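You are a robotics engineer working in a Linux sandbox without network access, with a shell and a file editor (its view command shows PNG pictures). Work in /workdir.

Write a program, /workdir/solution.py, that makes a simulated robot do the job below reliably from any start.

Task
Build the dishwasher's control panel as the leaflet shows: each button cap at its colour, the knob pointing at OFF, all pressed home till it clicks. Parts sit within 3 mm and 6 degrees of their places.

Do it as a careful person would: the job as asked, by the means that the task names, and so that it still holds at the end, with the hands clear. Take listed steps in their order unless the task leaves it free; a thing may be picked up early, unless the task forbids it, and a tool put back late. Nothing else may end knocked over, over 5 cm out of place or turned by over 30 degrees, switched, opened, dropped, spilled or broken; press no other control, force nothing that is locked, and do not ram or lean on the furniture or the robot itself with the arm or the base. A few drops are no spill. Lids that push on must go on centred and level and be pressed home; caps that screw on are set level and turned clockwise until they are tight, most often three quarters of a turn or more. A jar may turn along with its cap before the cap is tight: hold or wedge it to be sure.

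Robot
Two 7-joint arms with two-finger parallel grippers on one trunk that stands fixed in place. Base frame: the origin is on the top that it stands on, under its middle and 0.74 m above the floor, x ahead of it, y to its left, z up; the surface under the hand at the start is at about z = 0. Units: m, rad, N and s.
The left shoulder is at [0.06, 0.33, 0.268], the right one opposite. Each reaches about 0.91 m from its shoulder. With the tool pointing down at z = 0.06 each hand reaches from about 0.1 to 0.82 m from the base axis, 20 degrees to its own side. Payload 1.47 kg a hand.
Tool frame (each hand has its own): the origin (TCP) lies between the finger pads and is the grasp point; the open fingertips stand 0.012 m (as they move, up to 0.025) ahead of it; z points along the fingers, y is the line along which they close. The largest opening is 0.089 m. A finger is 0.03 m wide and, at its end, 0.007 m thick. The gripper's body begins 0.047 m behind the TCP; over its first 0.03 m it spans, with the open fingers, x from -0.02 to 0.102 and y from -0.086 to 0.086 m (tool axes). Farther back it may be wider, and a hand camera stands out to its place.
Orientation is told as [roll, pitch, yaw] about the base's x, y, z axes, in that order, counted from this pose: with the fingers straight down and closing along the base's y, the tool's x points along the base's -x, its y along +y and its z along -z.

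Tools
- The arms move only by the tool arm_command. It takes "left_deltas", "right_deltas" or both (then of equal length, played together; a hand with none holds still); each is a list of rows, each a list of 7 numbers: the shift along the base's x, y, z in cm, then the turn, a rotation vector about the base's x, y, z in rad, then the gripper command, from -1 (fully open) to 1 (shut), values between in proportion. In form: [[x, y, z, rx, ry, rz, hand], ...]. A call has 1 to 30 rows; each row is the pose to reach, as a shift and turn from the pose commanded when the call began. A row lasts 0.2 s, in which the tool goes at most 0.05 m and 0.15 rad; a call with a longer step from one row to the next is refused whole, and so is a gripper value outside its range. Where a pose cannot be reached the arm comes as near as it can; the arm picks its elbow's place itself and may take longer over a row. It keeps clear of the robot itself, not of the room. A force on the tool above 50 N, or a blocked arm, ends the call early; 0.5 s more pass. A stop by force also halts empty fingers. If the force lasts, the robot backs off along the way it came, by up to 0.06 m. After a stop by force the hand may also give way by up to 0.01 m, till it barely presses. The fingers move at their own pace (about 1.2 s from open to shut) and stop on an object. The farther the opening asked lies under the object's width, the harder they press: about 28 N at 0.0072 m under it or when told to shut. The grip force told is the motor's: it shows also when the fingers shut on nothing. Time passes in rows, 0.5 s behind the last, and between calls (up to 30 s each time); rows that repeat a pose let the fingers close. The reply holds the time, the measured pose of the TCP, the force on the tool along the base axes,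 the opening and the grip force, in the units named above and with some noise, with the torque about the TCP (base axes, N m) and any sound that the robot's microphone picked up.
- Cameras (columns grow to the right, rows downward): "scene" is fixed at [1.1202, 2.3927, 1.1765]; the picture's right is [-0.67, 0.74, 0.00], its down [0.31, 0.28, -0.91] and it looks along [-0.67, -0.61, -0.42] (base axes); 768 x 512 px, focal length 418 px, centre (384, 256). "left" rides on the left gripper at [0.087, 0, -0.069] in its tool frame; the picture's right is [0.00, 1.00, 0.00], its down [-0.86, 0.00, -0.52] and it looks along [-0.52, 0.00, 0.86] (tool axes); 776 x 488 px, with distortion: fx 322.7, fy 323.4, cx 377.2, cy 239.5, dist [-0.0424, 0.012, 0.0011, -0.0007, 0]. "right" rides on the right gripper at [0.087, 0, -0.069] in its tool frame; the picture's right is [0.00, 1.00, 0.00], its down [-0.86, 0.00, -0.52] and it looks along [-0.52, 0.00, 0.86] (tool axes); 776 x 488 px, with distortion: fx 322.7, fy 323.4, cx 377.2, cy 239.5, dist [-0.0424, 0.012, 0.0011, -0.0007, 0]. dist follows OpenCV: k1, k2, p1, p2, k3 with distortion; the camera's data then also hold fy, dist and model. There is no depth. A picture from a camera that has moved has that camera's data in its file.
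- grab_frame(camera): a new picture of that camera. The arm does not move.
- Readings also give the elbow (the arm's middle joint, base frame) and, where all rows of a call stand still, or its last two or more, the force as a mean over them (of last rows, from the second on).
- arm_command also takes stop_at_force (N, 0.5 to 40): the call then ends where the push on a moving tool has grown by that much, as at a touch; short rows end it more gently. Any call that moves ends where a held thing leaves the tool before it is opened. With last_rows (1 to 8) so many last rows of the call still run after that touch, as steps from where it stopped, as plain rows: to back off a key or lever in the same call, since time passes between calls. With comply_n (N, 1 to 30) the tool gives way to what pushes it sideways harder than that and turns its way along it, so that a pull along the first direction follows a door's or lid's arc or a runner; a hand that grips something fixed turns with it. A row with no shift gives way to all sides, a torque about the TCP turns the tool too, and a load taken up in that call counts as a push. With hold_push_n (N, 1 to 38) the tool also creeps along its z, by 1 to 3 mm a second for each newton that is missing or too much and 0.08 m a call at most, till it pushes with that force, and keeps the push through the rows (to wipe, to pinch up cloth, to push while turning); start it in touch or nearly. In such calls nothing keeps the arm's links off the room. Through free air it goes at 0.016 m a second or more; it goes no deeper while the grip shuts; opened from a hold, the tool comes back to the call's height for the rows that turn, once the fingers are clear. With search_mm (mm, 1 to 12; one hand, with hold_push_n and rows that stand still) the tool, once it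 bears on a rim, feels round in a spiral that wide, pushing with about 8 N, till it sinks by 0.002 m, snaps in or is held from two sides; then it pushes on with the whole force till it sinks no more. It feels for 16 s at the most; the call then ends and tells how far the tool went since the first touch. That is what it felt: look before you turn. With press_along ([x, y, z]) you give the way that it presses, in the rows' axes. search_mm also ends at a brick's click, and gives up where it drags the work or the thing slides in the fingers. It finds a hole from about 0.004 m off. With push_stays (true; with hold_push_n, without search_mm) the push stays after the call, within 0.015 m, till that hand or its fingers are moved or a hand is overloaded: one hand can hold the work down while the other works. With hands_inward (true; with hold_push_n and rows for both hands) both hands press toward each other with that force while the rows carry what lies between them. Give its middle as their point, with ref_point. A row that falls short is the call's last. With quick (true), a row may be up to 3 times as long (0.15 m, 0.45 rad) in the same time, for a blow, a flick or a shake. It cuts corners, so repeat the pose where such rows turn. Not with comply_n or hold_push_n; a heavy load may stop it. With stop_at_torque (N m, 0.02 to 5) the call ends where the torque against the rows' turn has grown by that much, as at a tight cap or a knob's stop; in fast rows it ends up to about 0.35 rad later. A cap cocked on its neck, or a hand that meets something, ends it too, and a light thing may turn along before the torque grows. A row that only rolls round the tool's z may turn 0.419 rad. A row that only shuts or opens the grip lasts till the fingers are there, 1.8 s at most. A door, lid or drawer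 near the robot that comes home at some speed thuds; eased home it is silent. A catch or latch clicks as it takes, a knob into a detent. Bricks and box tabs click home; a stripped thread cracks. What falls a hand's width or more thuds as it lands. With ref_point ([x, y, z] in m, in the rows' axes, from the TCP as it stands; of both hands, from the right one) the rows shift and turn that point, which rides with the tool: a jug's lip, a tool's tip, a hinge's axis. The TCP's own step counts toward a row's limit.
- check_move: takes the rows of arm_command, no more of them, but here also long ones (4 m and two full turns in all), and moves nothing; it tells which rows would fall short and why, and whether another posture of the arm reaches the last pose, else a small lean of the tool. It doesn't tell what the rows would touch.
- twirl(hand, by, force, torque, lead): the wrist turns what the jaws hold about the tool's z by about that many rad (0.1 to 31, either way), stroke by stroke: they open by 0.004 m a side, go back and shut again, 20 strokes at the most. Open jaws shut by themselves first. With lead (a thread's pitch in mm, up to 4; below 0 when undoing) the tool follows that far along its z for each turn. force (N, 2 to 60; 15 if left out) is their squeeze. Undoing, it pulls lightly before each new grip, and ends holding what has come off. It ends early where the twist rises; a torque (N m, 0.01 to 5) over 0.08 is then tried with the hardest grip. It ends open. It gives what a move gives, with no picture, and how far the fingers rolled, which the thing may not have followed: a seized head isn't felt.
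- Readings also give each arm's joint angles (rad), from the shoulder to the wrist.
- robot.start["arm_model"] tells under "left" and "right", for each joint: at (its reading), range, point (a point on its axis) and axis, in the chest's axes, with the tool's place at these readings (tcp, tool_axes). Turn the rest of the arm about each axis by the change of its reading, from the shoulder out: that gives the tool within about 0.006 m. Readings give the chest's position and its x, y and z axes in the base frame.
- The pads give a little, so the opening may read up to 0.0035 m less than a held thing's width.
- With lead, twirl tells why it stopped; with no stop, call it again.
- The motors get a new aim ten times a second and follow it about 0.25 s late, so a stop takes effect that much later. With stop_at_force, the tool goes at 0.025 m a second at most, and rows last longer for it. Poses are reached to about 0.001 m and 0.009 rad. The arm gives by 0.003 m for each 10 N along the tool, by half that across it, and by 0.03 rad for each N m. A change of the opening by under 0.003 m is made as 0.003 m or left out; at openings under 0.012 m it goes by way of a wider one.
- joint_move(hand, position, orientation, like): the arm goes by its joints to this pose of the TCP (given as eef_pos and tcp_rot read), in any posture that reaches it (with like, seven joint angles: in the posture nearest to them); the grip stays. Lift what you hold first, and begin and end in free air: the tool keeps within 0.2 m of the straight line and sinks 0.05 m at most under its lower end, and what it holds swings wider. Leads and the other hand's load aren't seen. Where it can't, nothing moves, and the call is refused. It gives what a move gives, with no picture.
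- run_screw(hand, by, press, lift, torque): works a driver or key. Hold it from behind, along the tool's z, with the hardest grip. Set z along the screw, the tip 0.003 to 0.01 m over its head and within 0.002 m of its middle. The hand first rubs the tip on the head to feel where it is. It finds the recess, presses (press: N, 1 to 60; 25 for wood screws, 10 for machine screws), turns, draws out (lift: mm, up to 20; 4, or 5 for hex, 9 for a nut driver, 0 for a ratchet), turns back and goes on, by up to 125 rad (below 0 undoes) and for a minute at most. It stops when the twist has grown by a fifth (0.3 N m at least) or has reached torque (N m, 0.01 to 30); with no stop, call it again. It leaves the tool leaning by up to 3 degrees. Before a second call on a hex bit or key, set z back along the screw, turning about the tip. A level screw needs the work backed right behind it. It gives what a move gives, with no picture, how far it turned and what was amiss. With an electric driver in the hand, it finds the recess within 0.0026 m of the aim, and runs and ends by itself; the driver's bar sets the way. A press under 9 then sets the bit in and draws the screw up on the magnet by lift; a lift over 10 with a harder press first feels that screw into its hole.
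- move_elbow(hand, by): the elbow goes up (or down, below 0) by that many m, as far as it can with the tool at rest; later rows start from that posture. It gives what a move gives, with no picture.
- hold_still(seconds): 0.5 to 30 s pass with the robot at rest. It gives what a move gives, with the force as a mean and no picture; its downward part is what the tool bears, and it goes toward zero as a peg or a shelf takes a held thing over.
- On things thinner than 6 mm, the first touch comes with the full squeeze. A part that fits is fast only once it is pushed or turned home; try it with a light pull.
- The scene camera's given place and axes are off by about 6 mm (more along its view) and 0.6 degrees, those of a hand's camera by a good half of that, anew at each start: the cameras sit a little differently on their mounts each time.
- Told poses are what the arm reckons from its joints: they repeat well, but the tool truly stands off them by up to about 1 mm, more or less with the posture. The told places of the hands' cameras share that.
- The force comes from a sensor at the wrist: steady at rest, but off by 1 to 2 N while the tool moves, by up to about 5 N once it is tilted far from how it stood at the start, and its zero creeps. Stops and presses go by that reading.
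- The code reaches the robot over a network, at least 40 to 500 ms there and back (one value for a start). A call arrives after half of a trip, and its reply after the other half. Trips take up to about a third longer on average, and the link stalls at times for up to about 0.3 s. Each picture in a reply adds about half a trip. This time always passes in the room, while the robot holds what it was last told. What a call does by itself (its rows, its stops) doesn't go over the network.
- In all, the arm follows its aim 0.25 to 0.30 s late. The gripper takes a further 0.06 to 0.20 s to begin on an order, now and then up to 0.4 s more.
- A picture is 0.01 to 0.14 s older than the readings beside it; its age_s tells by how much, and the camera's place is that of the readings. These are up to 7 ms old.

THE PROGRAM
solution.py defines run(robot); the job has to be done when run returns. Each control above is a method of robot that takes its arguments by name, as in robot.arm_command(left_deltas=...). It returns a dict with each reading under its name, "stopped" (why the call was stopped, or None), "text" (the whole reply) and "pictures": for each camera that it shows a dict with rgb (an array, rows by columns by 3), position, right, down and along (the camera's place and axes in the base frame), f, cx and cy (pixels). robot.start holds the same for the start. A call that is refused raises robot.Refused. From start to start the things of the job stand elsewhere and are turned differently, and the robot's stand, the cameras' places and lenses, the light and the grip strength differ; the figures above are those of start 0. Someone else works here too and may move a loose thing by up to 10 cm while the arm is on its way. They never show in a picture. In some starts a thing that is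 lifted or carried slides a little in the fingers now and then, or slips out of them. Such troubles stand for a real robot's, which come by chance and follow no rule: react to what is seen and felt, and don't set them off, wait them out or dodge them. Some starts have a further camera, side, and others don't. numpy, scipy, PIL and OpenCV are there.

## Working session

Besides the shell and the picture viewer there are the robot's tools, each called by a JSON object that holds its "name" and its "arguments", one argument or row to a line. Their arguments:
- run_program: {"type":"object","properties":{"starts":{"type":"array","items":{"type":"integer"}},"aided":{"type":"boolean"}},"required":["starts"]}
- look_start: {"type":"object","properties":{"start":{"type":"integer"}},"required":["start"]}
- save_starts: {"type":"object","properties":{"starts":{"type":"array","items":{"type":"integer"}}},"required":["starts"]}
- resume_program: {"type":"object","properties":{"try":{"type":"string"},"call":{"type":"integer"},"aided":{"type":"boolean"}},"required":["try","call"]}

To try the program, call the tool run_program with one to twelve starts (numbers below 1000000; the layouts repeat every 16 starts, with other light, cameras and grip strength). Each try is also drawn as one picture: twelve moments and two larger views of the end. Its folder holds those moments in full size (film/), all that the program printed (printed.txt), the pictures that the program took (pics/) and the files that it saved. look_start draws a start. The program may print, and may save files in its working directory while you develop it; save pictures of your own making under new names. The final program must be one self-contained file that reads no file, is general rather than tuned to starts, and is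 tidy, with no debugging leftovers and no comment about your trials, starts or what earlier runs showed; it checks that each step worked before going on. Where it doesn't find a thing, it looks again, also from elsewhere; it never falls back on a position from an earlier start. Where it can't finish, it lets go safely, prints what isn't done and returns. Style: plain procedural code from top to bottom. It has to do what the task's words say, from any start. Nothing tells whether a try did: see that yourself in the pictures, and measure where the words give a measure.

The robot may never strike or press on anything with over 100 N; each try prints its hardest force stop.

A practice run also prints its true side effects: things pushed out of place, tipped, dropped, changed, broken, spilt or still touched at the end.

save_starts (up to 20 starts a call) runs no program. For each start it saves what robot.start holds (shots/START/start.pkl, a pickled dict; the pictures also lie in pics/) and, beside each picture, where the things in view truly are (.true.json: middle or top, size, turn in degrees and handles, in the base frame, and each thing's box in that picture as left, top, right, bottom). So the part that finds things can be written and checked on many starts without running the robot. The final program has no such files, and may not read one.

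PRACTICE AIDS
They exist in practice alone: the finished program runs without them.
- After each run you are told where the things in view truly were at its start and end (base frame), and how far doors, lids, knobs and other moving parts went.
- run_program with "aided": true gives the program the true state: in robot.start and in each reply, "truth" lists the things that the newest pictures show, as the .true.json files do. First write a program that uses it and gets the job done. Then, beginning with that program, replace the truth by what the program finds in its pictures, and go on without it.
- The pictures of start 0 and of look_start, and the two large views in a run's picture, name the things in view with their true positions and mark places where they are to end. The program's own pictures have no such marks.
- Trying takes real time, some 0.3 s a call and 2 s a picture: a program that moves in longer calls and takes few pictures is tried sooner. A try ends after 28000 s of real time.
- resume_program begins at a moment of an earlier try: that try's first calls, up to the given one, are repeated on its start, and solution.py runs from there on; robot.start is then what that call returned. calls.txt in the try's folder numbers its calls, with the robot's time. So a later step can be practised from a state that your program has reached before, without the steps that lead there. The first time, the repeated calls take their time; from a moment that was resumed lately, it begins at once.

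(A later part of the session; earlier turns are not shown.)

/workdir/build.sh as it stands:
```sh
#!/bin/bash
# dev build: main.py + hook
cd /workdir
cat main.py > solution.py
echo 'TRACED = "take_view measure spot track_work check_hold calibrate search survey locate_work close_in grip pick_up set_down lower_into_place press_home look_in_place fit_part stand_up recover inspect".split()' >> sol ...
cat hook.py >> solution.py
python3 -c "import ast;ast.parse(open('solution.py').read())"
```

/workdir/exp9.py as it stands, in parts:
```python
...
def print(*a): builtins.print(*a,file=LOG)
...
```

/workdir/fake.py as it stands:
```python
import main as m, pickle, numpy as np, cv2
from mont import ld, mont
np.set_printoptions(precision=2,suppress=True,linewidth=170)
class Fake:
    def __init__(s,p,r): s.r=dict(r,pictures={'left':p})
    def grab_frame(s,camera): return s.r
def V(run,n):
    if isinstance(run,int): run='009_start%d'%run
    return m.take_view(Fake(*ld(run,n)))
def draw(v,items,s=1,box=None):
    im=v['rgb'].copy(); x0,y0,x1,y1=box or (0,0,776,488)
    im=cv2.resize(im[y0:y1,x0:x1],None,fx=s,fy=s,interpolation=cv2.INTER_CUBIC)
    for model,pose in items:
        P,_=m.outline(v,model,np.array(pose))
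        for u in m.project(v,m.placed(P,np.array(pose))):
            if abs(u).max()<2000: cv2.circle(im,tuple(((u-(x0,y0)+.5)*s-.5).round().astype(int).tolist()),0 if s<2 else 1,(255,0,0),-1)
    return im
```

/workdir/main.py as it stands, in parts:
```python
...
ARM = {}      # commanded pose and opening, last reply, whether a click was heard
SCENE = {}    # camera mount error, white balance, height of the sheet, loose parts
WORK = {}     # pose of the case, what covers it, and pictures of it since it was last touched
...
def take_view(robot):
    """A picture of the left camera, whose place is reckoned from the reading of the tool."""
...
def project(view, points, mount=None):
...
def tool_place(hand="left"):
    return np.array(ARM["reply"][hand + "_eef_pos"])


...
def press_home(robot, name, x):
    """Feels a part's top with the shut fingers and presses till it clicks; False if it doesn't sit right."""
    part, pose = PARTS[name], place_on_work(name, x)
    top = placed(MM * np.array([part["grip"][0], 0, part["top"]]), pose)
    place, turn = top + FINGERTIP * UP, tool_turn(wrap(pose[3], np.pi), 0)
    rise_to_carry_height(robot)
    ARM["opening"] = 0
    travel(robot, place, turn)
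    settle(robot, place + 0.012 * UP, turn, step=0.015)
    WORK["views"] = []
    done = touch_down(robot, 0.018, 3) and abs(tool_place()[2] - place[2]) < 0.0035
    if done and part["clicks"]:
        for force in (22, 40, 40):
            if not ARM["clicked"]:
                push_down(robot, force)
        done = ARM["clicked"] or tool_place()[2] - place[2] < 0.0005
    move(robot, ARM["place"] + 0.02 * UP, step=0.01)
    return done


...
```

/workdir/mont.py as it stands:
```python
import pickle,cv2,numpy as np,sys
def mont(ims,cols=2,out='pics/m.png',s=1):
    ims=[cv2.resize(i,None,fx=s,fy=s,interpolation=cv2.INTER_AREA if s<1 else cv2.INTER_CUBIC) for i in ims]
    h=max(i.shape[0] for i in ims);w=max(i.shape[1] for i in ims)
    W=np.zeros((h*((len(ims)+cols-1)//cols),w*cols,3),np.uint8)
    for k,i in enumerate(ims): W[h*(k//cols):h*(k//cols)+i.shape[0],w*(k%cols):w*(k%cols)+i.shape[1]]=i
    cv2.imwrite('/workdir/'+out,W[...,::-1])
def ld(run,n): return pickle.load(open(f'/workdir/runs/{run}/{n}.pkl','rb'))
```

{"name": "run_program", "arguments": {
  "starts": [20,21,22,23,24,25,26,27,29,31,33,18],
  "aided": true
}}

```text
start 20: the program ran to its end; ended at 598 s after 412 calls; force stops 0; side effects: none; picture: runs/011_start20/film.png
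truly, at the start (base frame, m): panel case middle [0.53, 0.185, 0.027], turned -180.0 degrees; circuit board middle [0.53, 0.305, 0.019], turned -180.0 degrees; light guide middle [0.815, 0.24, 0.023], turned -180.0 degrees; button stem middle [0.75, 0.16, 0.026], turned -180.0 degrees; button stem middle [0.795, 0.16, 0.026], turned -180.0 degrees; button stem middle [0.84, 0.16, 0.026], turned -180.0 degrees; dial shaft middle [0.305, 0.16, 0.027], turned -180.0 degrees; relay middle [0.76, 0.31, 0.018], turned -180.0 degrees; relay middle [0.81, 0.31, 0.018], turned -180.0 degrees; buzzer middle [0.76, 0.24, 0.017], turned -180.0 degrees; panel front middle [0.53, 0.055, 0.022], turned -180.0 degrees; red button cap middle [0.263, 0.31, 0.015], turned -180.0 degrees; yellow button cap middle [0.211, 0.31, 0.015], turned -180.0 degrees; green button cap middle [0.315, 0.31, 0.015], turned -180.0 degrees; programme knob middle [0.28, 0.235, 0.018], turned -180.0 degrees; control panel leaflet middle [0.616, -0.165, 0.133], turned 173.0 degrees
truly, at the end (base frame, m): panel case middle [0.533, 0.187, 0.027], turned 180.0 degrees; light guide middle [0.52, 0.187, 0.037], turned -180.0 degrees; panel front middle [0.533, 0.187, 0.053], turned -180.0 degrees; red button cap middle [0.489, 0.187, 0.056], turned 180.0 degrees; yellow button cap middle [0.462, 0.186, 0.056], turned -180.0 degrees; green button cap middle [0.435, 0.186, 0.056], turned -180.0 degrees; programme knob middle [0.401, 0.186, 0.058], turned -179.0 degrees; control panel board middle [0.53, 0.18, 0.009], turned -180.0 degrees; control panel leaflet middle [0.616, -0.165, 0.133], turned 173.0 degrees
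The control panel is built.

start 21: the program ran to its end; ended at 723 s after 454 calls; force stops 0; side effects: none; picture: runs/011_start21/film.png
truly, at the start (base frame, m): panel case middle [0.53, 0.185, 0.027], turned 180.0 degrees; circuit board middle [0.53, 0.305, 0.019], turned 180.0 degrees; light guide middle [0.815, 0.24, 0.023], turned 180.0 degrees; button stem middle [0.75, 0.16, 0.026], turned 180.0 degrees; button stem middle [0.795, 0.16, 0.026], turned 180.0 degrees; button stem middle [0.84, 0.16, 0.026], turned 180.0 degrees; dial shaft middle [0.305, 0.16, 0.027], turned 180.0 degrees; relay middle [0.76, 0.31, 0.018], turned 180.0 degrees; relay middle [0.81, 0.31, 0.018], turned 180.0 degrees; buzzer middle [0.76, 0.24, 0.017], turned 180.0 degrees; panel front middle [0.53, 0.055, 0.022], turned 180.0 degrees; red button cap middle [0.263, 0.31, 0.015], turned 180.0 degrees; green button cap middle [0.315, 0.31, 0.015], turned 180.0 degrees; programme knob middle [0.28, 0.235, 0.018], turned 180.0 degrees; control panel leaflet middle [0.572, -0.149, 0.133], turned 177.0 degrees; control panel board middle [0.53, 0.18, 0.009], turned 180.0 degrees
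truly, at the end (base frame, m): panel case middle [0.533, 0.185, 0.027], turned 180.0 degrees; light guide middle [0.519, 0.185, 0.037], turned -180.0 degrees; panel front middle [0.533, 0.185, 0.053], turned -180.0 degrees; red button cap middle [0.489, 0.185, 0.056], turned -163.0 degrees; yellow button cap middle [0.462, 0.185, 0.056], turned -180.0 degrees; green button cap middle [0.435, 0.185, 0.056], turned -180.0 degrees; programme knob middle [0.401, 0.185, 0.058], turned 179.0 degrees; control panel board middle [0.53, 0.18, 0.009], turned -180.0 degrees; control panel leaflet middle [0.572, -0.149, 0.133], turned 177.0 degrees
The control panel is built.

start 22: the program ran to its end; ended at 593 s after 420 calls; force stops 0; side effects: none; picture: runs/011_start22/film.png
truly, at the start (base frame, m): panel case middle [0.53, 0.185, 0.027], turned -180.0 degrees; circuit board middle [0.53, 0.305, 0.019], turned -180.0 degrees; light guide middle [0.815, 0.24, 0.023], turned -180.0 degrees; button stem middle [0.75, 0.16, 0.026], turned -180.0 degrees; button stem middle [0.795, 0.16, 0.026], turned -180.0 degrees; button stem middle [0.84, 0.16, 0.026], turned -180.0 degrees; dial shaft middle [0.305, 0.16, 0.027], turned -180.0 degrees; relay middle [0.76, 0.31, 0.018], turned -180.0 degrees; relay middle [0.81, 0.31, 0.018], turned -180.0 degrees; buzzer middle [0.76, 0.24, 0.017], turned -180.0 degrees; panel front middle [0.53, 0.055, 0.022], turned -180.0 degrees; green button cap middle [0.315, 0.31, 0.015], turned -180.0 degrees; programme knob middle [0.28, 0.235, 0.018], turned -180.0 degrees; control panel board middle [0.53, 0.18, 0.009], turned -180.0 degrees; control panel leaflet middle [0.651, -0.155, 0.133], turned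 173.0 degrees
truly, at the end (base frame, m): panel case middle [0.531, 0.187, 0.027], turned -180.0 degrees; circuit board middle [0.53, 0.187, 0.031], turned -180.0 degrees; light guide middle [0.516, 0.187, 0.037], turned -180.0 degrees; panel front middle [0.531, 0.187, 0.053], turned 180.0 degrees; red button cap middle [0.487, 0.187, 0.056], turned -178.0 degrees; yellow button cap middle [0.46, 0.187, 0.056], turned 180.0 degrees; green button cap middle [0.433, 0.187, 0.056], turned 180.0 degrees; programme knob middle [0.399, 0.187, 0.058], turned 178.0 degrees; control panel board middle [0.53, 0.18, 0.009], turned -180.0 degrees; control panel leaflet middle [0.651, -0.155, 0.133], turned 173.0 degrees
The control panel is built.

start 23: the program ran to its end; ended at 632 s after 419 calls; force stops 0; side effects: none; picture: runs/011_start23/film.png
truly, at the start (base frame, m): panel case middle [0.53, 0.185, 0.027], turned -180.0 degrees; circuit board middle [0.53, 0.305, 0.019], turned -180.0 degrees; light guide middle [0.815, 0.24, 0.023], turned -180.0 degrees; button stem middle [0.75, 0.16, 0.026], turned -180.0 degrees; button stem middle [0.795, 0.16, 0.026], turned -180.0 degrees; button stem middle [0.84, 0.16, 0.026], turned -180.0 degrees; dial shaft middle [0.305, 0.16, 0.027], turned -180.0 degrees; relay middle [0.76, 0.31, 0.018], turned -180.0 degrees; relay middle [0.81, 0.31, 0.018], turned -180.0 degrees; panel front middle [0.53, 0.055, 0.022], turned -180.0 degrees; red button cap middle [0.263, 0.31, 0.015], turned -180.0 degrees; yellow button cap middle [0.211, 0.31, 0.015], turned -180.0 degrees; green button cap middle [0.315, 0.31, 0.015], turned -180.0 degrees; programme knob middle [0.28, 0.235, 0.018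], turned -180.0 degrees; control panel leaflet middle [0.566, -0.167, 0.133], turned 175.0 degrees; control panel board middle [0.53, 0.18, 0.009], turned -180.0 degrees
truly, at the end (base frame, m): panel case middle [0.534, 0.184, 0.027], turned -180.0 degrees; light guide middle [0.518, 0.186, 0.037], turned -180.0 degrees; panel front middle [0.534, 0.184, 0.053], turned -180.0 degrees; red button cap middle [0.49, 0.184, 0.056], turned -180.0 degrees; yellow button cap middle [0.463, 0.184, 0.056], turned 180.0 degrees; green button cap middle [0.436, 0.184, 0.056], turned -180.0 degrees; programme knob middle [0.402, 0.184, 0.058], turned 180.0 degrees; control panel board middle [0.53, 0.18, 0.009], turned -180.0 degrees; control panel leaflet middle [0.566, -0.167, 0.133], turned 175.0 degrees
The control panel is built.

start 24: the program ran to its end; ended at 531 s after 414 calls; force stops 0; side effects: none; picture: runs/011_start24/film.png
truly, at the start (base frame, m): panel case middle [0.53, 0.185, 0.027], turned 180.0 degrees; circuit board middle [0.53, 0.305, 0.019], turned 180.0 degrees; light guide middle [0.815, 0.24, 0.023], turned 180.0 degrees; button stem middle [0.75, 0.16, 0.026], turned 180.0 degrees; button stem middle [0.795, 0.16, 0.026], turned 180.0 degrees; button stem middle [0.84, 0.16, 0.026], turned 180.0 degrees; dial shaft middle [0.305, 0.16, 0.027], turned 180.0 degrees; relay middle [0.76, 0.31, 0.018], turned 180.0 degrees; relay middle [0.81, 0.31, 0.018], turned 180.0 degrees; buzzer middle [0.76, 0.24, 0.017], turned 180.0 degrees; panel front middle [0.53, 0.055, 0.022], turned 180.0 degrees; green button cap middle [0.315, 0.31, 0.015], turned 180.0 degrees; programme knob middle [0.28, 0.235, 0.018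], turned 180.0 degrees; control panel leaflet middle [0.587, -0.163, 0.133], turned -179.0 degrees; control panel board middle [0.53, 0.18, 0.009], turned 180.0 degrees
truly, at the end (base frame, m): panel case middle [0.531, 0.185, 0.027], turned -180.0 degrees; circuit board middle [0.531, 0.186, 0.031], turned -180.0 degrees; light guide middle [0.518, 0.185, 0.037], turned -180.0 degrees; panel front middle [0.531, 0.185, 0.053], turned -180.0 degrees; red button cap middle [0.487, 0.185, 0.056], turned 180.0 degrees; yellow button cap middle [0.46, 0.185, 0.056], turned -179.0 degrees; green button cap middle [0.433, 0.185, 0.056], turned -179.0 degrees; programme knob middle [0.399, 0.184, 0.058], turned -178.0 degrees; control panel board middle [0.53, 0.18, 0.009], turned -180.0 degrees; control panel leaflet middle [0.587, -0.163, 0.133], turned -179.0 degrees
The control panel is built.

start 25: the program ran to its end; ended at 865 s after 615 calls; force stops 0; side effects: none; picture: runs/011_start25/film.png
truly, at the start (base frame, m): panel case middle [0.53, 0.185, 0.027], turned -180.0 degrees; circuit board middle [0.53, 0.305, 0.019], turned -180.0 degrees; light guide middle [0.815, 0.24, 0.023], turned -180.0 degrees; button stem middle [0.75, 0.16, 0.026], turned -180.0 degrees; button stem middle [0.795, 0.16, 0.026], turned -180.0 degrees; button stem middle [0.84, 0.16, 0.026], turned -180.0 degrees; dial shaft middle [0.305, 0.16, 0.027], turned -180.0 degrees; relay middle [0.76, 0.31, 0.018], turned -180.0 degrees; relay middle [0.81, 0.31, 0.018], turned -180.0 degrees; buzzer middle [0.76, 0.24, 0.017], turned -180.0 degrees; panel front middle [0.53, 0.055, 0.022], turned -180.0 degrees; green button cap middle [0.315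, 0.31, 0.015], turned -180.0 degrees; programme knob middle [0.28, 0.235, 0.018], turned -180.0 degrees; control panel leaflet middle [0.576, -0.159, 0.133], turned -172.0 degrees; control panel board middle [0.53, 0.18, 0.009], turned -180.0 degrees
truly, at the end (base frame, m): panel case middle [0.531, 0.186, 0.027], turned 180.0 degrees; circuit board middle [0.531, 0.186, 0.031], turned 180.0 degrees; light guide middle [0.517, 0.186, 0.037], turned -179.0 degrees; panel front middle [0.531, 0.186, 0.053], turned 180.0 degrees; red button cap middle [0.487, 0.186, 0.056], turned -171.0 degrees; yellow button cap middle [0.46, 0.186, 0.056], turned 166.0 degrees; green button cap middle [0.433, 0.186, 0.056], turned -180.0 degrees; programme knob middle [0.399, 0.186, 0.058], turned -178.0 degrees; control panel board middle [0.53, 0.18, 0.009], turned -180.0 degrees; control panel leaflet middle [0.576, -0.159, 0.133], turned -172.0 degrees
The control panel is built.

start 26: the program ran to its end; ended at 592 s after 419 calls; force stops 0; side effects: none; picture: runs/011_start26/film.png
truly, at the start (base frame, m): panel case middle [0.53, 0.185, 0.027], turned 180.0 degrees; circuit board middle [0.53, 0.305, 0.019], turned 180.0 degrees; light guide middle [0.815, 0.24, 0.023], turned 180.0 degrees; button stem middle [0.75, 0.16, 0.026], turned 180.0 degrees; button stem middle [0.795, 0.16, 0.026], turned 180.0 degrees; button stem middle [0.84, 0.16, 0.026], turned 180.0 degrees; dial shaft middle [0.305, 0.16, 0.027], turned 180.0 degrees; relay middle [0.76, 0.31, 0.018], turned 180.0 degrees; relay middle [0.81, 0.31, 0.018], turned 180.0 degrees; buzzer middle [0.76, 0.24, 0.017], turned 180.0 degrees; panel front middle [0.53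, 0.055, 0.022], turned 180.0 degrees; red button cap middle [0.263, 0.31, 0.015], turned 180.0 degrees; green button cap middle [0.315, 0.31, 0.015], turned 180.0 degrees; programme knob middle [0.28, 0.235, 0.018], turned 180.0 degrees; control panel leaflet middle [0.58, -0.166, 0.133], turned 171.0 degrees; control panel board middle [0.53, 0.18, 0.009], turned 180.0 degrees
truly, at the end (base frame, m): panel case middle [0.533, 0.184, 0.027], turned -180.0 degrees; light guide middle [0.519, 0.184, 0.037], turned -180.0 degrees; panel front middle [0.533, 0.184, 0.053], turned -180.0 degrees; red button cap middle [0.489, 0.184, 0.056], turned -180.0 degrees; yellow button cap middle [0.462, 0.183, 0.056], turned -180.0 degrees; green button cap middle [0.435, 0.183, 0.056], turned 180.0 degrees; programme knob middle [0.401, 0.183, 0.058], turned -179.0 degrees; control panel board middle [0.53, 0.18, 0.009], turned -180.0 degrees; control panel leaflet middle [0.58, -0.166, 0.133], turned 171.0 degrees
The control panel is built.

start 27: the program ran to its end; ended at 577 s after 432 calls; force stops 0; side effects: none; picture: runs/011_start27/film.png
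truly, at the start (base frame, m): panel case middle [0.53, 0.185, 0.027], turned 180.0 degrees; circuit board middle [0.53, 0.305, 0.019], turned 180.0 degrees; light guide middle [0.815, 0.24, 0.023], turned 180.0 degrees; button stem middle [0.75, 0.16, 0.026], turned 180.0 degrees; button stem middle [0.795, 0.16, 0.026], turned 180.0 degrees; button stem middle [0.84, 0.16, 0.026], turned 180.0 degrees; dial shaft middle [0.305, 0.16, 0.027], turned 180.0 degrees; relay middle [0.76, 0.31, 0.018], turned 180.0 degrees; relay middle [0.81, 0.31, 0.018], turned 180.0 degrees; buzzer middle [0.76, 0.24, 0.017], turned 180.0 degrees; panel front middle [0.53, 0.055, 0.022], turned 180.0 degrees; red button cap middle [0.263, 0.31, 0.015], turned 180.0 degrees; green button cap middle [0.315, 0.31, 0.015], turned 180.0 degrees; programme knob middle [0.28, 0.235, 0.018], turned 180.0 degrees; control panel leaflet middle [0.638, -0.154, 0.133], turned 176.0 degrees; control panel board middle [0.53, 0.18, 0.009], turned 180.0 degrees
truly, at the end (base frame, m): panel case middle [0.532, 0.186, 0.027], turned 180.0 degrees; circuit board middle [0.532, 0.186, 0.031], turned -180.0 degrees; light guide middle [0.517, 0.186, 0.037], turned 180.0 degrees; panel front middle [0.532, 0.186, 0.053], turned -180.0 degrees; red button cap middle [0.488, 0.186, 0.056], turned -180.0 degrees; yellow button cap middle [0.461, 0.186, 0.056], turned 165.0 degrees; green button cap middle [0.434, 0.186, 0.056], turned 176.0 degrees; programme knob middle [0.4, 0.186, 0.058], turned 180.0 degrees; control panel board middle [0.53, 0.18, 0.009], turned 180.0 degrees; control panel leaflet middle [0.638, -0.154, 0.133], turned 176.0 degrees
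The control panel is built.

start 29: the program ran to its end; ended at 674 s after 510 calls; force stops 1, the hardest at 50 N; side effects: none; picture: runs/011_start29/film.png
truly, at the start (base frame, m): panel case middle [0.53, 0.185, 0.027], turned 180.0 degrees; circuit board middle [0.53, 0.305, 0.019], turned 180.0 degrees; light guide middle [0.815, 0.24, 0.023], turned 180.0 degrees; button stem middle [0.75, 0.16, 0.026], turned 180.0 degrees; button stem middle [0.795, 0.16, 0.026], turned 180.0 degrees; button stem middle [0.84, 0.16, 0.026], turned 180.0 degrees; dial shaft middle [0.305, 0.16, 0.027], turned 180.0 degrees; relay middle [0.76, 0.31, 0.018], turned 180.0 degrees; relay middle [0.81, 0.31, 0.018], turned 180.0 degrees; panel front middle [0.53, 0.055, 0.022], turned 180.0 degrees; red button cap middle [0.263, 0.31, 0.015], turned 180.0 degrees; yellow button cap middle [0.211, 0.31, 0.015], turned 180.0 degrees; green button cap middle [0.315, 0.31, 0.015], turned 180.0 degrees; programme knob middle [0.28, 0.235, 0.018], turned 180.0 degrees; control panel leaflet middle [0.537, -0.15, 0.133], turned 180.0 degrees; control panel board middle [0.53, 0.18, 0.009], turned 180.0 degrees
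truly, at the end (base frame, m): panel case middle [0.533, 0.185, 0.027], turned 180.0 degrees; circuit board middle [0.533, 0.185, 0.031], turned 180.0 degrees; light guide middle [0.519, 0.186, 0.037], turned 180.0 degrees; panel front middle [0.533, 0.185, 0.053], turned 180.0 degrees; red button cap middle [0.489, 0.185, 0.056], turned 180.0 degrees; yellow button cap middle [0.462, 0.185, 0.056], turned 180.0 degrees; green button cap middle [0.435, 0.186, 0.056], turned 180.0 degrees; programme knob middle [0.401, 0.186, 0.058], turned 179.0 degrees; control panel board middle [0.53, 0.18, 0.009], turned 180.0 degrees; control panel leaflet middle [0.537, -0.15, 0.133], turned 180.0 degrees
The control panel is built.

start 31: the program ran to its end; ended at 541 s after 421 calls; force stops 0; side effects: none; picture: runs/011_start31/film.png
truly, at the start (base frame, m): panel case middle [0.53, 0.185, 0.027], turned 180.0 degrees; circuit board middle [0.53, 0.305, 0.019], turned 180.0 degrees; light guide middle [0.815, 0.24, 0.023], turned 180.0 degrees; button stem middle [0.75, 0.16, 0.026], turned 180.0 degrees; button stem middle [0.795, 0.16, 0.026], turned 180.0 degrees; button stem middle [0.84, 0.16, 0.026], turned 180.0 degrees; dial shaft middle [0.305, 0.16, 0.027], turned 180.0 degrees; relay middle [0.76, 0.31, 0.018], turned 180.0 degrees; relay middle [0.81, 0.31, 0.018], turned 180.0 degrees; buzzer middle [0.76, 0.24, 0.017], turned 180.0 degrees; panel front middle [0.53, 0.055, 0.022], turned 180.0 degrees; red button cap middle [0.263, 0.31, 0.015], turned 180.0 degrees; green button cap middle [0.315, 0.31, 0.015], turned 180.0 degrees; programme knob middle [0.28, 0.235, 0.018], turned 180.0 degrees; control panel leaflet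 middle [0.594, -0.166, 0.133], turned -170.0 degrees; control panel board middle [0.53, 0.18, 0.009], turned 180.0 degrees
truly, at the end (base frame, m): panel case middle [0.531, 0.184, 0.027], turned 180.0 degrees; circuit board middle [0.532, 0.184, 0.031], turned 180.0 degrees; light guide middle [0.518, 0.183, 0.037], turned 180.0 degrees; panel front middle [0.531, 0.184, 0.053], turned 180.0 degrees; red button cap middle [0.487, 0.184, 0.056], turned 180.0 degrees; yellow button cap middle [0.46, 0.184, 0.056], turned 179.0 degrees; green button cap middle [0.433, 0.184, 0.056], turned 179.0 degrees; programme knob middle [0.399, 0.185, 0.058], turned -179.0 degrees; control panel board middle [0.53, 0.18, 0.009], turned -180.0 degrees; control panel leaflet middle [0.594, -0.166, 0.133], turned -170.0 degrees
The control panel is built.

start 33: the simulator could not run this start; take another

start 18: the program ran to its end; ended at 543 s after 429 calls; force stops 0; side effects: none; picture: runs/011_start18/film.png
truly, at the start (base frame, m): panel case middle [0.53, 0.185, 0.027], turned 180.0 degrees; circuit board middle [0.53, 0.305, 0.019], turned 180.0 degrees; light guide middle [0.815, 0.24, 0.023], turned 180.0 degrees; button stem middle [0.75, 0.16, 0.026], turned 180.0 degrees; button stem middle [0.795, 0.16, 0.026], turned 180.0 degrees; button stem middle [0.84, 0.16, 0.026], turned 180.0 degrees; dial shaft middle [0.305, 0.16, 0.027], turned 180.0 degrees; relay middle [0.76, 0.31, 0.018], turned 180.0 degrees; relay middle [0.81, 0.31, 0.018], turned 180.0 degrees; buzzer middle [0.76, 0.24, 0.017], turned 180.0 degrees; panel front middle [0.53, 0.055, 0.022], turned 180.0 degrees; red button cap middle [0.263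, 0.31, 0.015], turned 180.0 degrees; yellow button cap middle [0.211, 0.31, 0.015], turned 180.0 degrees; green button cap middle [0.315, 0.31, 0.015], turned 180.0 degrees; programme knob middle [0.28, 0.235, 0.018], turned 180.0 degrees; control panel leaflet middle [0.573, -0.162, 0.133], turned -175.0 degrees
truly, at the end (base frame, m): panel case middle [0.534, 0.187, 0.027], turned 180.0 degrees; light guide middle [0.519, 0.187, 0.037], turned 179.0 degrees; panel front middle [0.534, 0.187, 0.053], turned 180.0 degrees; red button cap middle [0.49, 0.187, 0.056], turned 180.0 degrees; yellow button cap middle [0.463, 0.187, 0.056], turned -180.0 degrees; green button cap middle [0.436, 0.187, 0.056], turned 180.0 degrees; programme knob middle [0.402, 0.187, 0.058], turned 179.0 degrees; control panel board middle [0.53, 0.18, 0.009], turned -180.0 degrees; control panel leaflet middle [0.573, -0.162, 0.133], turned -175.0 degrees
The control panel is built.
```

```bash
cd /workdir; cp main.py main_v1.py; python3 summ.py $(ls -d runs/011* | grep -v 33)
```

```text
011_start18 #429 t543 The control panel is built.
     knob, -132: L672 hold change [0.0, 0.0, 0.0, 1.9, 0.0, 0.2]
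     knob, -132: L675 hold change [0.0, 0.0, 0.0, -2.8, 0.0, -0.1]
011_start20 #412 t598 The control panel is built.
     relay, 119: L100 close_in  = None
     relay, 119: L107 search  = P(760.6 310.7 9.7 y1.1 p0.0)
     relay, 86: L163 search  = P(862.5 307.3 9.7 y9.4 p0.0)
011_start21 #454 t723 The control panel is built.
     relay, 119: L102 close_in  = None
     relay, 119: L109 search  = P(760.1 310.1 8.4 y-0.1 p0.0)
     relay, 86: L170 search  = P(874.4 240.5 8.4 y2.8 p0.0)
     relay, 86: L191 set_down  = P(580.0 305.8 8.4 y0.0 p0.0)
     buzzer, 54: L310 7N #177 t306 arm 4 7 (579.2 184.5 56.4) F [-0.1, 0.
     front, 0: L544 7N #323 t522 arm 4 7 (552.1 184.6 77.2) F [-1.1, 0.
     green cap, -98: L685 7N #413 t662 arm 4 7 (435.0 184.8 77.9) F [-1.7, -0
     knob, -132: L723 hold change [0.0, 0.0, 0.0, -1.9, 0.0, -0.1]
011_start22 #420 t593 The control panel is built.
011_start23 #419 t632 The control panel is built.
     front, 0: L493 7N #292 t442 arm 4 7 (553.8 184.8 77.5) F [-1.6, 0.
011_start24 #414 t531 The control panel is built.
011_start25 #615 t865 The control panel is built.
     circuit board, 0: L83 7N #38 t71 arm 9 7 (547.6 185.1 51.8) F [-0.5, 0.6,
     relay, 119: #58 t98 arm 3  (801.7 311.4 116.5) F [0.0, 0.1, 0.5] o0.0  stopped in row 3 (left hand): the held thing left the tool;
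     relay, 119: L114 grip  = None
     relay, 119: L120 search  = P(774.7 311.5 9.6 y1.7 p0.0)
     relay, 119: L146 7N #76 t125 arm 5 7 (644.7 185.3 60.4) F [0.8, 0.1,
     relay, 119: L157 7N #85 t137 arm 4 7 (643.9 185.3 60.3) F [0.0, 0.3,
     relay, 119: L166 7N #92 t146 arm 4 7 (646.1 185.9 60.2) F [-0.2, 0.3
     relay, 119: L174 7N #98 t155 arm 5 7 (642.2 185.6 61.1) F [0.4, 0.1,
     relay, 119: L182 7N #104 t164 arm 5 7 (643.9 187.1 61.3) F [0.5, 0.2
     relay, 119: L194 7N #114 t176 arm 4 7 (643.8 183.3 60.2) F [0.5, 0.1
     relay, 119: L196 lower_into_place  = False
     relay, 119: L204 set_down  = P(578.7 306.0 9.6 y0.0 p0.0)
     relay, 119: L240 7N #141 t216 arm 5 7 (649.2 185.2 57.7) F [0.8, -0.
     relay, 119: L248 7N #147 t224 arm 5 7 (648.4 185.2 57.6) F [0.5, 0.0
     relay, 119: L260 7N #157 t236 arm 7 7 (651.3 185.2 61.4) F [0.1, 0.3
     relay, 119: L271 7N #166 t247 arm 8 7 (647.1 185.6 62.6) F [0.4, 0.0
     relay, 119: L283 7N #176 t259 arm 7 7 (649.8 187.6 61.6) F [0.1, 0.0
     relay, 119: L293 7N #184 t269 arm 6 7 (649.1 183.8 59.7) F [0.0, 0.0
     relay, 119: L295 lower_into_place  = False
     relay, 119: L303 set_down  = P(578.4 305.7 9.6 y0.0 p0.0)
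     relay, 119: #208 t303 arm 3  (578.3 306.2 112.2) F [0.4, 0.0, -0.4] o0.0  stopped in row 3 (left hand): the held thing left the tool;
     relay, 119: L330 grip  = None
     relay, 119: L336 search  = P(561.6 304.6 9.6 y32.1 p0.0)
     relay, 86: L386 close_in  = None
     relay, 86: L393 search  = P(602.2 316.4 9.6 y20.9 p0.0)
     relay, 86: L426 7N #267 t387 arm 5 7 (615.2 186.4 55.1) F [0.0, 0.4
     red cap, -44: L767 close_in  = None
     red cap, -44: L774 search  = P(278.2 366.0 9.6 y0.0 p0.0)
     knob, -132: L965 hold change [0.0, 0.0, 0.0, 2.1, 0.0, 0.0]
011_start26 #419 t592 The control panel is built.
     front, 0: L496 7N #295 t415 arm 4 7 (551.6 185.2 77.3) F [-1.2, 0.
011_start27 #432 t577 The control panel is built.
     stem, -98: L376 search  = P(750.5 160.4 9.2 y0.0 p0.0)
     front, 0: L505 7N #299 t404 arm 4 7 (552.8 186.0 77.0) F [0.7, 0.2
     green cap, -98: L622 close_in  = None
     green cap, -98: L629 search  = P(215.8 312.7 9.2 y0.0 p0.0)
011_start29 #510 t674 The control panel is built.
     circuit board, 0: L86 7N #41 t70 arm 5 7 (547.3 185.4 51.6) F [0.3, 0.0, 
     relay, 119: #57 t91 arm 3  (802.5 311.3 113.6) F [0.1, -0.4, 0.0] o0.0  stopped in row 3 (left hand): the held thing left the tool;
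     relay, 119: L113 grip  = None
     relay, 119: L119 search  = P(783.3 309.6 8.5 y12.2 p0.0)
     relay, 119: L150 7N #80 t120 arm 7 7 (642.9 186.3 64.9) F [-0.7, -0.
     relay, 119: L162 7N #90 t131 arm 7 7 (643.6 186.2 64.6) F [-0.1, -0.
     relay, 119: L171 7N #97 t139 arm 7 7 (645.0 185.9 63.7) F [-0.2, -0.
     relay, 119: L183 7N #107 t150 arm 7 7 (642.4 185.0 64.7) F [-0.2, -0
     relay, 119: L195 7N #117 t161 arm 8 7 (642.9 188.1 66.4) F [-0.4, -0
     relay, 119: L207 7N #127 t172 arm 8 7 (644.2 183.0 66.5) F [-0.4, -0
     relay, 119: L209 lower_into_place  = False
     relay, 119: L217 set_down  = P(580.0 306.7 8.5 y0.0 p0.0)
     relay, 119: L258 7N #159 t212 arm 5 7 (650.4 185.3 56.0) F [-0.8, -0
     relay, 86: L282 close_in  = None
     relay, 86: L289 search  = P(760.0 305.6 8.5 y-4.0 p0.0)
     yellow cap, -71: #451 t597 arm 18 22 (459.4 185.8 86.0) F [-1.6, -0.7, 2.1] o0.0 snap stopped in row 9 (left hand): the force on the tool passed i
011_start31 #421 t541 The control panel is built.
     circuit board, 0: L86 7N #41 t68 arm 8 7 (548.3 182.9 53.4) F [0.2, 0.6, 
     buzzer, 54: L241 close_in  = None
     buzzer, 54: L248 search  = P(848.2 210.0 10.8 y0.0 p0.0)
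     knob, -132: L676 hold change [0.0, 0.0, 0.0, -8.5, 0.0, -0.2]
```

```bash
cd /workdir; python3 - <<'E'
from mont import *
p,r=ld('011_start23','v30'); print(r['truth'][:2] if r['truth'] else r['truth']); print([k for k in p]); 
E
ls runs/011_start23 | grep -v pkl; ls runs/011_start23/pics | head -5; ls runs/011_start23/film | head -30
```

```text
[{'name': 'panel case', 'centre': [0.53, 0.185, 0.027], 'size': [0.344, 0.084, 0.036], 'yaw': -180.0, 'tilt': 0, 'foot_top_z': [0.009, 0.045]}, {'name': 'circuit board', 'centre': [0.531, 0.185, 0.031], 'size': [0.316, 0.06, 0.02], 'yaw': -180.0, 'tilt': 0, 'foot_top_z': [0.021, 0.041]}]
['position', 'right', 'down', 'along', 'f', 'cx', 'cy', 'fy', 'dist', 'model', 'age_s', 'rgb']
calls.txt
film
film.png
log.txt
pics
printed.txt
solution.py
000_left.json
000_left.png
000_right.json
000_right.png
000_scene.json
00_0s.png
01_27s.png
02_64s.png
03_101s.png
04_131s.png
05_165s.png
06_205s.png
07_257s.png
08_318s.png
09_437s.png
10_539s.png
11_632s.png
```

```bash
cd /workdir; cat > fin.py <<'E'
# last true offsets of each part from its place, relative to the case
import sys,glob,pickle,numpy as np,re
X={'circuit board':[0],'relay':[119.4,86.5],'light guide':[-14],'buzzer':[54.2],'button stem':[-44,-71,-98],'dial shaft':[-132],'panel front':[0],'red button cap':[-44],'yellow button cap':[-71],'green button cap':[-98],'programme knob':[-132]}
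Z={'circuit board':31,'relay':32,'light guide':37,'buzzer':31,'button stem':40,'dial shaft':41,'panel front':53,'programme knob':58}
def truths(d):
    fs=sorted(glob.glob(d+'/v*.pkl'),key=lambda f:int(re.findall(r'v(\d+)',f)[-1]))
    return [(f.split('/')[-1][:-4],pickle.load(open(f,'rb'))[1]['truth']) for f in fs]
if __name__=='__main__':
  for d in sys.argv[1:]:
    last={}; case=None
    for n,T in truths(d):
        for t in T:
            if t['name']=='panel case': case=t
        for t in T:
            if t['name'] in X:
                a=np.radians(case['yaw']-180); R=np.array([[np.cos(a),-np.sin(a)],[np.sin(a),np.cos(a)]])
                l=(np.array(t['centre'][:2])-case['centre'][:2])@R*1e3
                x=min(X[t['name']],key=lambda x:abs(x-l[0]))
                if abs(l[0]-x)<8 and abs(l[1])<8: last[t['name'],x]=(l[0]-x,l[1],t['centre'][2]*1e3-Z.get(t['name'],56),(t['yaw']-case['yaw']+90)%180-90,t['tilt'])
    print(d[-7:],' '.join('%s%d:(%.0f,%.0f,%.0f y%.0f t%.0f)'%(k[0].split()[-1][:5],k[1],*v) for k,v in last.items() if (max(map(abs,v[:2]))>1.2 or abs(v[2])>.5 or abs(v[3])>2.5 or v[4]>1.5) and k[0]!='programme knob' and k[0]!='green button cap'),len(last))
E
python3 fin.py runs/010* $(ls -d runs/011* | grep -v 33)
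```

```text
start16 buzze54:(1,-1,0 y8 t0) stem-44:(-0,0,0 y12 t0) stem-71:(1,0,0 y14 t0) stem-98:(-0,0,0 y14 t0) cap-44:(-0,0,0 y5 t0) cap-71:(-0,0,0 y7 t0) 14
start19 buzze54:(-0,-1,0 y7 t0) stem-44:(-1,-1,0 y13 t0) stem-71:(-0,0,0 y13 t0) stem-98:(-0,0,0 y14 t0) cap-44:(-0,0,0 y5 t0) cap-71:(-0,0,0 y7 t0) 14
start18 stem-98:(-1,1,0 y-3 t0) 14
start20 stem-71:(1,0,0 y3 t0) stem-98:(1,0,0 y5 t0) 14
start21 cap-44:(-0,0,0 y17 t0) 14
start22 relay86:(-2,-0,0 y-1 t0) buzze54:(-1,-0,0 y0 t0) shaft-132:(-2,1,0 y0 t0) 14
start23 relay119:(-1,2,0 y0 t0) relay86:(-2,1,0 y1 t0) guide-14:(-2,2,0 y0 t0) stem-44:(-1,1,0 y3 t0) 14
start24 stem-44:(-0,0,0 y3 t0) stem-71:(-0,1,0 y6 t1) stem-98:(-0,0,0 y4 t0) 14
start25 relay86:(-1,0,0 y0 t180) cap-44:(-0,0,0 y9 t0) cap-71:(-0,0,0 y-14 t0) 14
start26  14
start27 cap-71:(-0,0,0 y-15 t0) 14
start29 relay119:(-0,-1,0 y0 t99) stem-44:(-0,1,0 y3 t0) stem-71:(-0,1,0 y-3 t0) stem-98:(-0,1,0 y-29 t0) 14
start31 stem-44:(1,0,0 y25 t0) 14
```

```bash
cd /workdir; cat > tl.py <<'E'
from fin import *
d,name=sys.argv[1:3]; last=None
for n,T in truths(d):
    s=' | '.join('%s y%.0f t%.0f sz%s'%(np.round(np.array(t['centre'])*1e3).astype(int),t['yaw'],t['tilt'],np.round(np.array(t['foot_top_z'])*1e3).astype(int)) for t in T if t['name']==name)
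    if s!=last: print(n,s)
    last=s
E
python3 tl.py runs/011_start29 relay | head -24; python3 tl.py runs/011_start25 relay | head -40; sed -n 104,125p runs/011_start29/log.txt | cut -c1-200
```

```text
v1 [760 310  18] y180 t0 sz[ 9 27] | [810 310  18] y180 t0 sz[ 9 27]
v12 [760 310  18] y180 t0 sz[ 9 27] | [782 308  17] y-160 t90 sz[ 9 25]
v14 [760 305  18] y175 t0 sz[ 9 27] | [648 185  84] y178 t87 sz[75 92]
v15 [760 305  18] y175 t0 sz[ 9 27] | [648 187  51] y178 t87 sz[43 60]
v16 [760 305  18] y175 t0 sz[ 9 27] | [648 186  51] y179 t87 sz[43 60]
v17 [760 305  18] y175 t0 sz[ 9 27] | [650 185  51] y-180 t86 sz[43 60]
v18 [760 305  18] y175 t0 sz[ 9 27] | [647 186  53] y177 t87 sz[44 61]
v19 [760 305  18] y175 t0 sz[ 9 27] | [649 187  51] y179 t85 sz[42 60]
v20 [760 305  18] y175 t0 sz[ 9 27] | [649 184  51] y178 t85 sz[42 60]
v21 [760 305  18] y175 t0 sz[ 9 27] | [579 306  17] y-171 t90 sz[ 9 25]
v24 [760 305  18] y175 t0 sz[ 9 27] | [649 185  89] y115 t90 sz[81 97]
v25 [760 305  18] y175 t0 sz[ 9 27] | [649 186  57] y93 t90 sz[49 65]
v26 [760 305  18] y175 t0 sz[ 9 27] | [649 184  32] y0 t99 sz[23 42]
v29 [616 185  90] y-180 t0 sz[81 99] | [649 184  32] y0 t99 sz[23 42]
v30 [616 185  57] y-180 t0 sz[48 66] | [649 184  32] y0 t99 sz[23 42]
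v31 [617 185  32] y-180 t0 sz[23 41] | [649 184  32] y0 t99 sz[23 42]
v37 [616 184  32] y-180 t0 sz[23 41] | [648 184  32] y0 t99 sz[23 42]
v49 [616 185  32] y-180 t0 sz[23 41] | [648 184  32] y0 t99 sz[23 42]
v57 [616 184  32] y-180 t0 sz[23 41] | [648 184  32] y0 t99 sz[23 42]
v60 [616 184  32] y-180 t0 sz[23 41] | [649 184  32] y0 t99 sz[23 42]
v63 [618 185  32] y180 t0 sz[23 41] | [651 184  32] y0 t99 sz[23 42]
v66 [619 185  32] y180 t0 sz[23 41] | [652 184  32] y0 t99 sz[23 42]
v1 [760 310  18] y-180 t0 sz[ 9 27] | [810 310  18] y-180 t0 sz[ 9 27]
v12 [757 311  18] y-179 t0 sz[ 9 27] | [776 311  18] y2 t180 sz[ 9 27]
v14 [630 186  90] y180 t0 sz[81 99] | [649 186  90] y0 t180 sz[81 99]
v15 [629 185  57] y180 t0 sz[48 66] | [648 185  57] y0 t180 sz[48 66]
v16 [628 186  58] y180 t4 sz[48 67] | [647 186  57] y0 t180 sz[48 66]
v17 [630 186  58] y180 t5 sz[48 68] | [649 186  57] y0 t180 sz[48 66]
v18 [627 187  58] y180 t6 sz[48 67] | [646 187  57] y0 t180 sz[48 66]
v19 [629 188  58] y180 t6 sz[48 68] | [648 188  57] y0 t180 sz[48 66]
v20 [628 184  58] y180 t6 sz[48 68] | [648 184  57] y0 t180 sz[48 66]
v21 [559 306  18] y180 t0 sz[ 9 27] | [578 306  18] y0 t180 sz[ 9 27]
v24 [629 185  90] y-180 t0 sz[81 99] | [648 185  90] y0 t180 sz[81 99]
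v25 [628 185  57] y-180 t0 sz[48 66] | [647 185  57] y0 t180 sz[48 66]
v26 [629 185  58] y-180 t2 sz[48 67] | [648 185  57] y0 t180 sz[48 66]
v27 [631 185  58] y-180 t3 sz[48 67] | [650 185  57] y0 t180 sz[48 66]
v28 [627 185  53] y-180 t17 sz[42 64] | [646 186  55] y0 t180 sz[46 64]
v29 [629 187  54] y-180 t11 sz[43 64] | [648 187  55] y0 t180 sz[46 64]
v30 [628 183  54] y-180 t1 sz[45 63] | [648 183  54] y0 t180 sz[45 63]
v31 [558 306  18] y180 t0 sz[ 9 27] | [578 306  18] y0 t180 sz[ 9 27]
v34 
v41 [650 185  32] y-180 t0 sz[23 41] | [615 184  90] y1 t180 sz[81 99]
v42 [650 185  32] y-180 t0 sz[23 41] | [614 186  58] y0 t180 sz[49 67]
v43 [649 186  32] y-180 t0 sz[23 41] | [616 186  32] y0 t180 sz[23 41]
v74 [649 186  32] y-180 t0 sz[23 41] | [617 186  32] y0 t180 sz[23 41]
v80 [650 186  32] y180 t0 sz[23 41] | [617 186  32] y0 t180 sz[23 41]
        #52 PIC v11 False
      < measure [v11, relay, P(810.4 310.6 8.5 y-0.1 p0.0)] = [P(810.3 310.9 8.5 y0.1 p0.0), 0.884] 
    < close_in  = [P(810.3 310.9 8.5 y0.1 p0.0), (803.2 310.9 42.7), R[  0.1 -16.5 180. ]] 
    > grip [, relay, P(810.3 310.9 8.5 y0.1 p0.0), (803.2 310.9 42.7), R[  0.1 -16.5 180. ]]
      #53 t84 arm 1  (802.8 311.1 77.4) F [-0.1, -0.5, -0.1] o36.0  
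      #54 t87 arm 8 5 (802.6 311.3 42.5) F [0.0, -0.5, 0.3] o36.0  
      #55 t88 arm 1  (802.7 311.4 42.7) F [-0.1, -0.3, 0.6] o19.9  
      #56 t90 arm 5  (802.5 311.5 63.0) F [0.0, -0.4, 0.4] o19.9  
      #57 t91 arm 3  (802.5 311.3 113.6) F [0.1, -0.4, 0.0] o0.0  stopped in row 3 (left hand): the held thing left the tool; 
    < grip  = None 
    > search [, relay, P(810.4 310.6 8.5 y-0.1 p0.0)]
      #58 t93 arm 1  (802.8 311.4 113.3) F [-0.2, -0.4, 0.2] o88.9  
      #59 t95 arm 4  (713.1 310.8 206.9) F [0.4, -0.8, 0.8] o88.9  
        #60 PIC v12 False
      < spot [v12, relay, None, 0.000] = [P(783.3 309.6 8.5 y12.2 p0.0), P(760.5 311.5 8.5 y0.7 p0.0)] 
    < search  = P(783.3 309.6 8.5 y12.2 p0.0) 
    > close_in [, relay, P(783.3 309.6 8.5 y12.2 p0.0)]
      #61 t97 arm 4  (778.9 308.8 114.7) F [-0.1, -0.4, 0.6] o36.0  
      #62 t98 arm 2  (778.4 308.3 77.8) F [0.0, -0.5, 0.6] o36.0  
        #63 PIC v13 False
      < measure [v13, relay, P(783.3 309.6 8.5 y12.2 p0.0)] = [P(782.6 308.9 8.5 y12.3 p0.0), 0.698] 
    < close_in  = [P(782.6 308.9 8.5 y12.3 p0.0), (777.4 307.8 42.1), R[ 12.3 -12.3 180. ]] 
```

```bash
cd /workdir; cat > crop.py <<'E'
from fake import *
from fin import truths
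def VS(run,n):
    p,r=ld(run,n); m.SCENE.update(r['state'][0]); m.WORK.update(r['state'][1]); v=m.take_view(Fake(p,r)); v['truth']=r['truth']; return v
def crop(v,P,r=50,s=4,items=()):
    u=m.project(v,np.array(P)).astype(int); x=int(np.clip(u[0],r,776-r)); y=int(np.clip(u[1],r,488-r))
    return draw(v,items,s,(x-r,y-r,x+r,y+r))
E
python3 - <<'E'
from crop import *
ims=[]
for run,n,P in (('011_start29','v11',(.81,.31,.018)),('011_start29','v13',(.782,.308,.018)),('011_start29','v23',(.579,.306,.018)),('011_start29','v30',(.64,.185,.04)),('011_start25','v13',(.776,.311,.018)),('011_start25','v23',(.57,.306,.018)),('011_start25','v40',(.602,.316,.018)),('011_start25','v46',(.63,.185,.04))):
    ims.append(crop(VS(run,n),P,55,4))
mont(ims,4)
E
grep -n "press_home \[, relay" -A14 runs/011_start25/log.txt | grep -E "press_home|arm (18|9) " | cut -c1-130;  grep -n "press_home \[, relay" -A14 runs/011_start29/log.txt | grep -E "press_home|arm (18|9) " | cut -c1-130
```

```text
368:  > press_home [, relay, 119.400]
372-    #234 t340 arm 9 3 (648.3 184.8 66.2) F [0.4, 0.0, 0.9] o0.0  stopped in row 9 (left hand): the force on the tool changed 
373-    #235 t342 arm 18 22 (647.9 184.8 66.3) F [-0.6, 0.1, 2.1] o0.0  stopped in row 11 (left hand): the force on the tool chang
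374-    #236 t347 arm 18 40 (646.8 184.8 65.3) F [-0.8, 0.2, 3.4] o0.0 snap stopped in row 18 (left hand): the force on the tool c
376-  < press_home  = True 
430:  > press_home [, relay, 86.500]
435-    #274 t397 arm 9 3 (615.7 185.7 65.0) F [0.1, 0.0, 0.3] o0.0  stopped in row 9 (left hand): the force on the tool changed 
436-    #275 t400 arm 18 22 (615.2 186.1 65.1) F [0.4, 0.5, 1.1] o0.0  stopped in row 10 (left hand): the force on the tool change
437-    #276 t404 arm 18 40 (615.1 186.5 65.1) F [-0.5, 0.3, 2.2] o0.0  stopped in row 17 (left hand): the force on the tool chang
438-    #277 t408 arm 18 40 (615.0 186.5 65.2) F [-0.3, 0.2, 3.1] o0.0  stopped in row 16 (left hand): the force on the tool chang
440-  < press_home  = True 
262:  > press_home [, relay, 119.400]
267-    #166 t222 arm 9 3 (649.3 185.4 65.3) F [0.2, -0.3, 0.3] o0.0  stopped in row 9 (left hand): the force on the tool changed 
268-    #167 t224 arm 18 22 (649.2 185.4 65.2) F [-0.6, -0.2, 2.3] o0.0  stopped in row 11 (left hand): the force on the tool chan
269-    #168 t229 arm 18 40 (647.9 185.5 65.1) F [-1.5, 0.2, 4.0] o0.0  stopped in row 18 (left hand): the force on the tool chang
270-    #169 t233 arm 18 40 (646.5 185.4 64.5) F [-1.3, -0.3, 4.2] o0.0  stopped in row 18 (left hand): the force on the tool chan
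272-  < press_home  = True 
320:  > press_home [, relay, 86.500]
328-    #204 t278 arm 9 3 (616.8 185.8 66.2) F [0.1, 0.1, 0.2] o0.0  stopped in row 8 (left hand): the force on the tool changed 
329-    #205 t280 arm 18 22 (616.0 186.3 65.3) F [-0.4, 0.1, 1.4] o0.0 snap stopped in row 11 (left hand): the force on the tool c
331-  < press_home  = True 
```

View /workdir/pics/m.png

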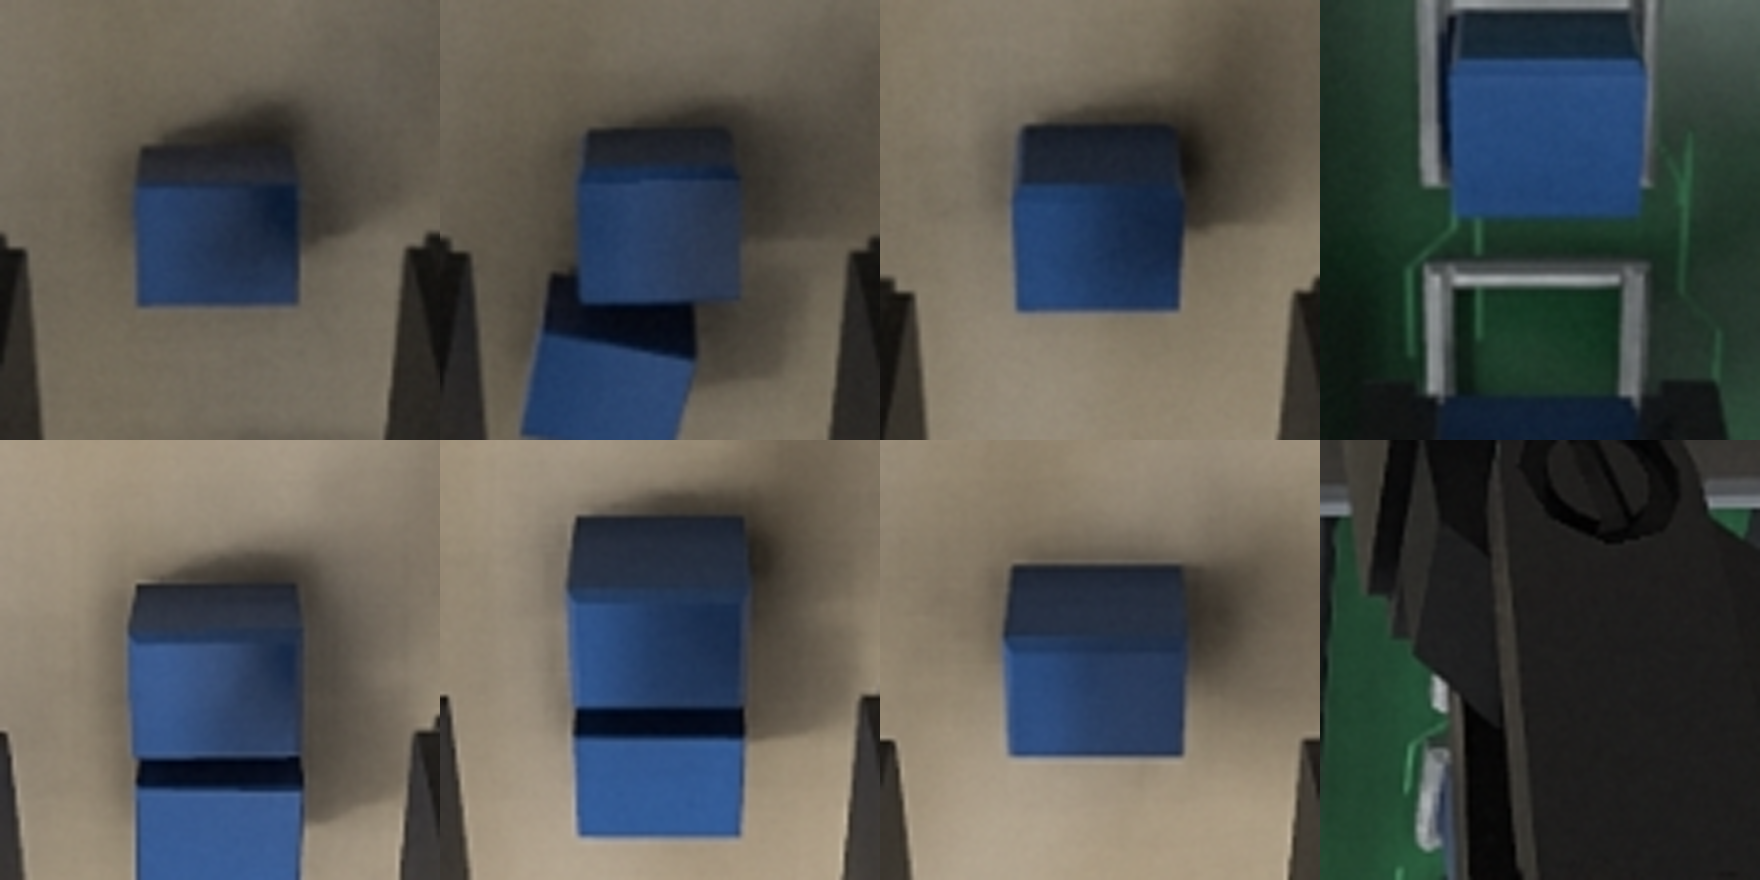

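```bash
cd /workdir; python3 - <<'E'
s=open('main.py').read()
s=s.replace('''done = ARM["clicked"] or tool_place()[2] - place[2] < 0.0005''','''done = ARM["clicked"]''')
open('main.py','w').write(s)
E
./build.sh
```

```text
(no output)
```

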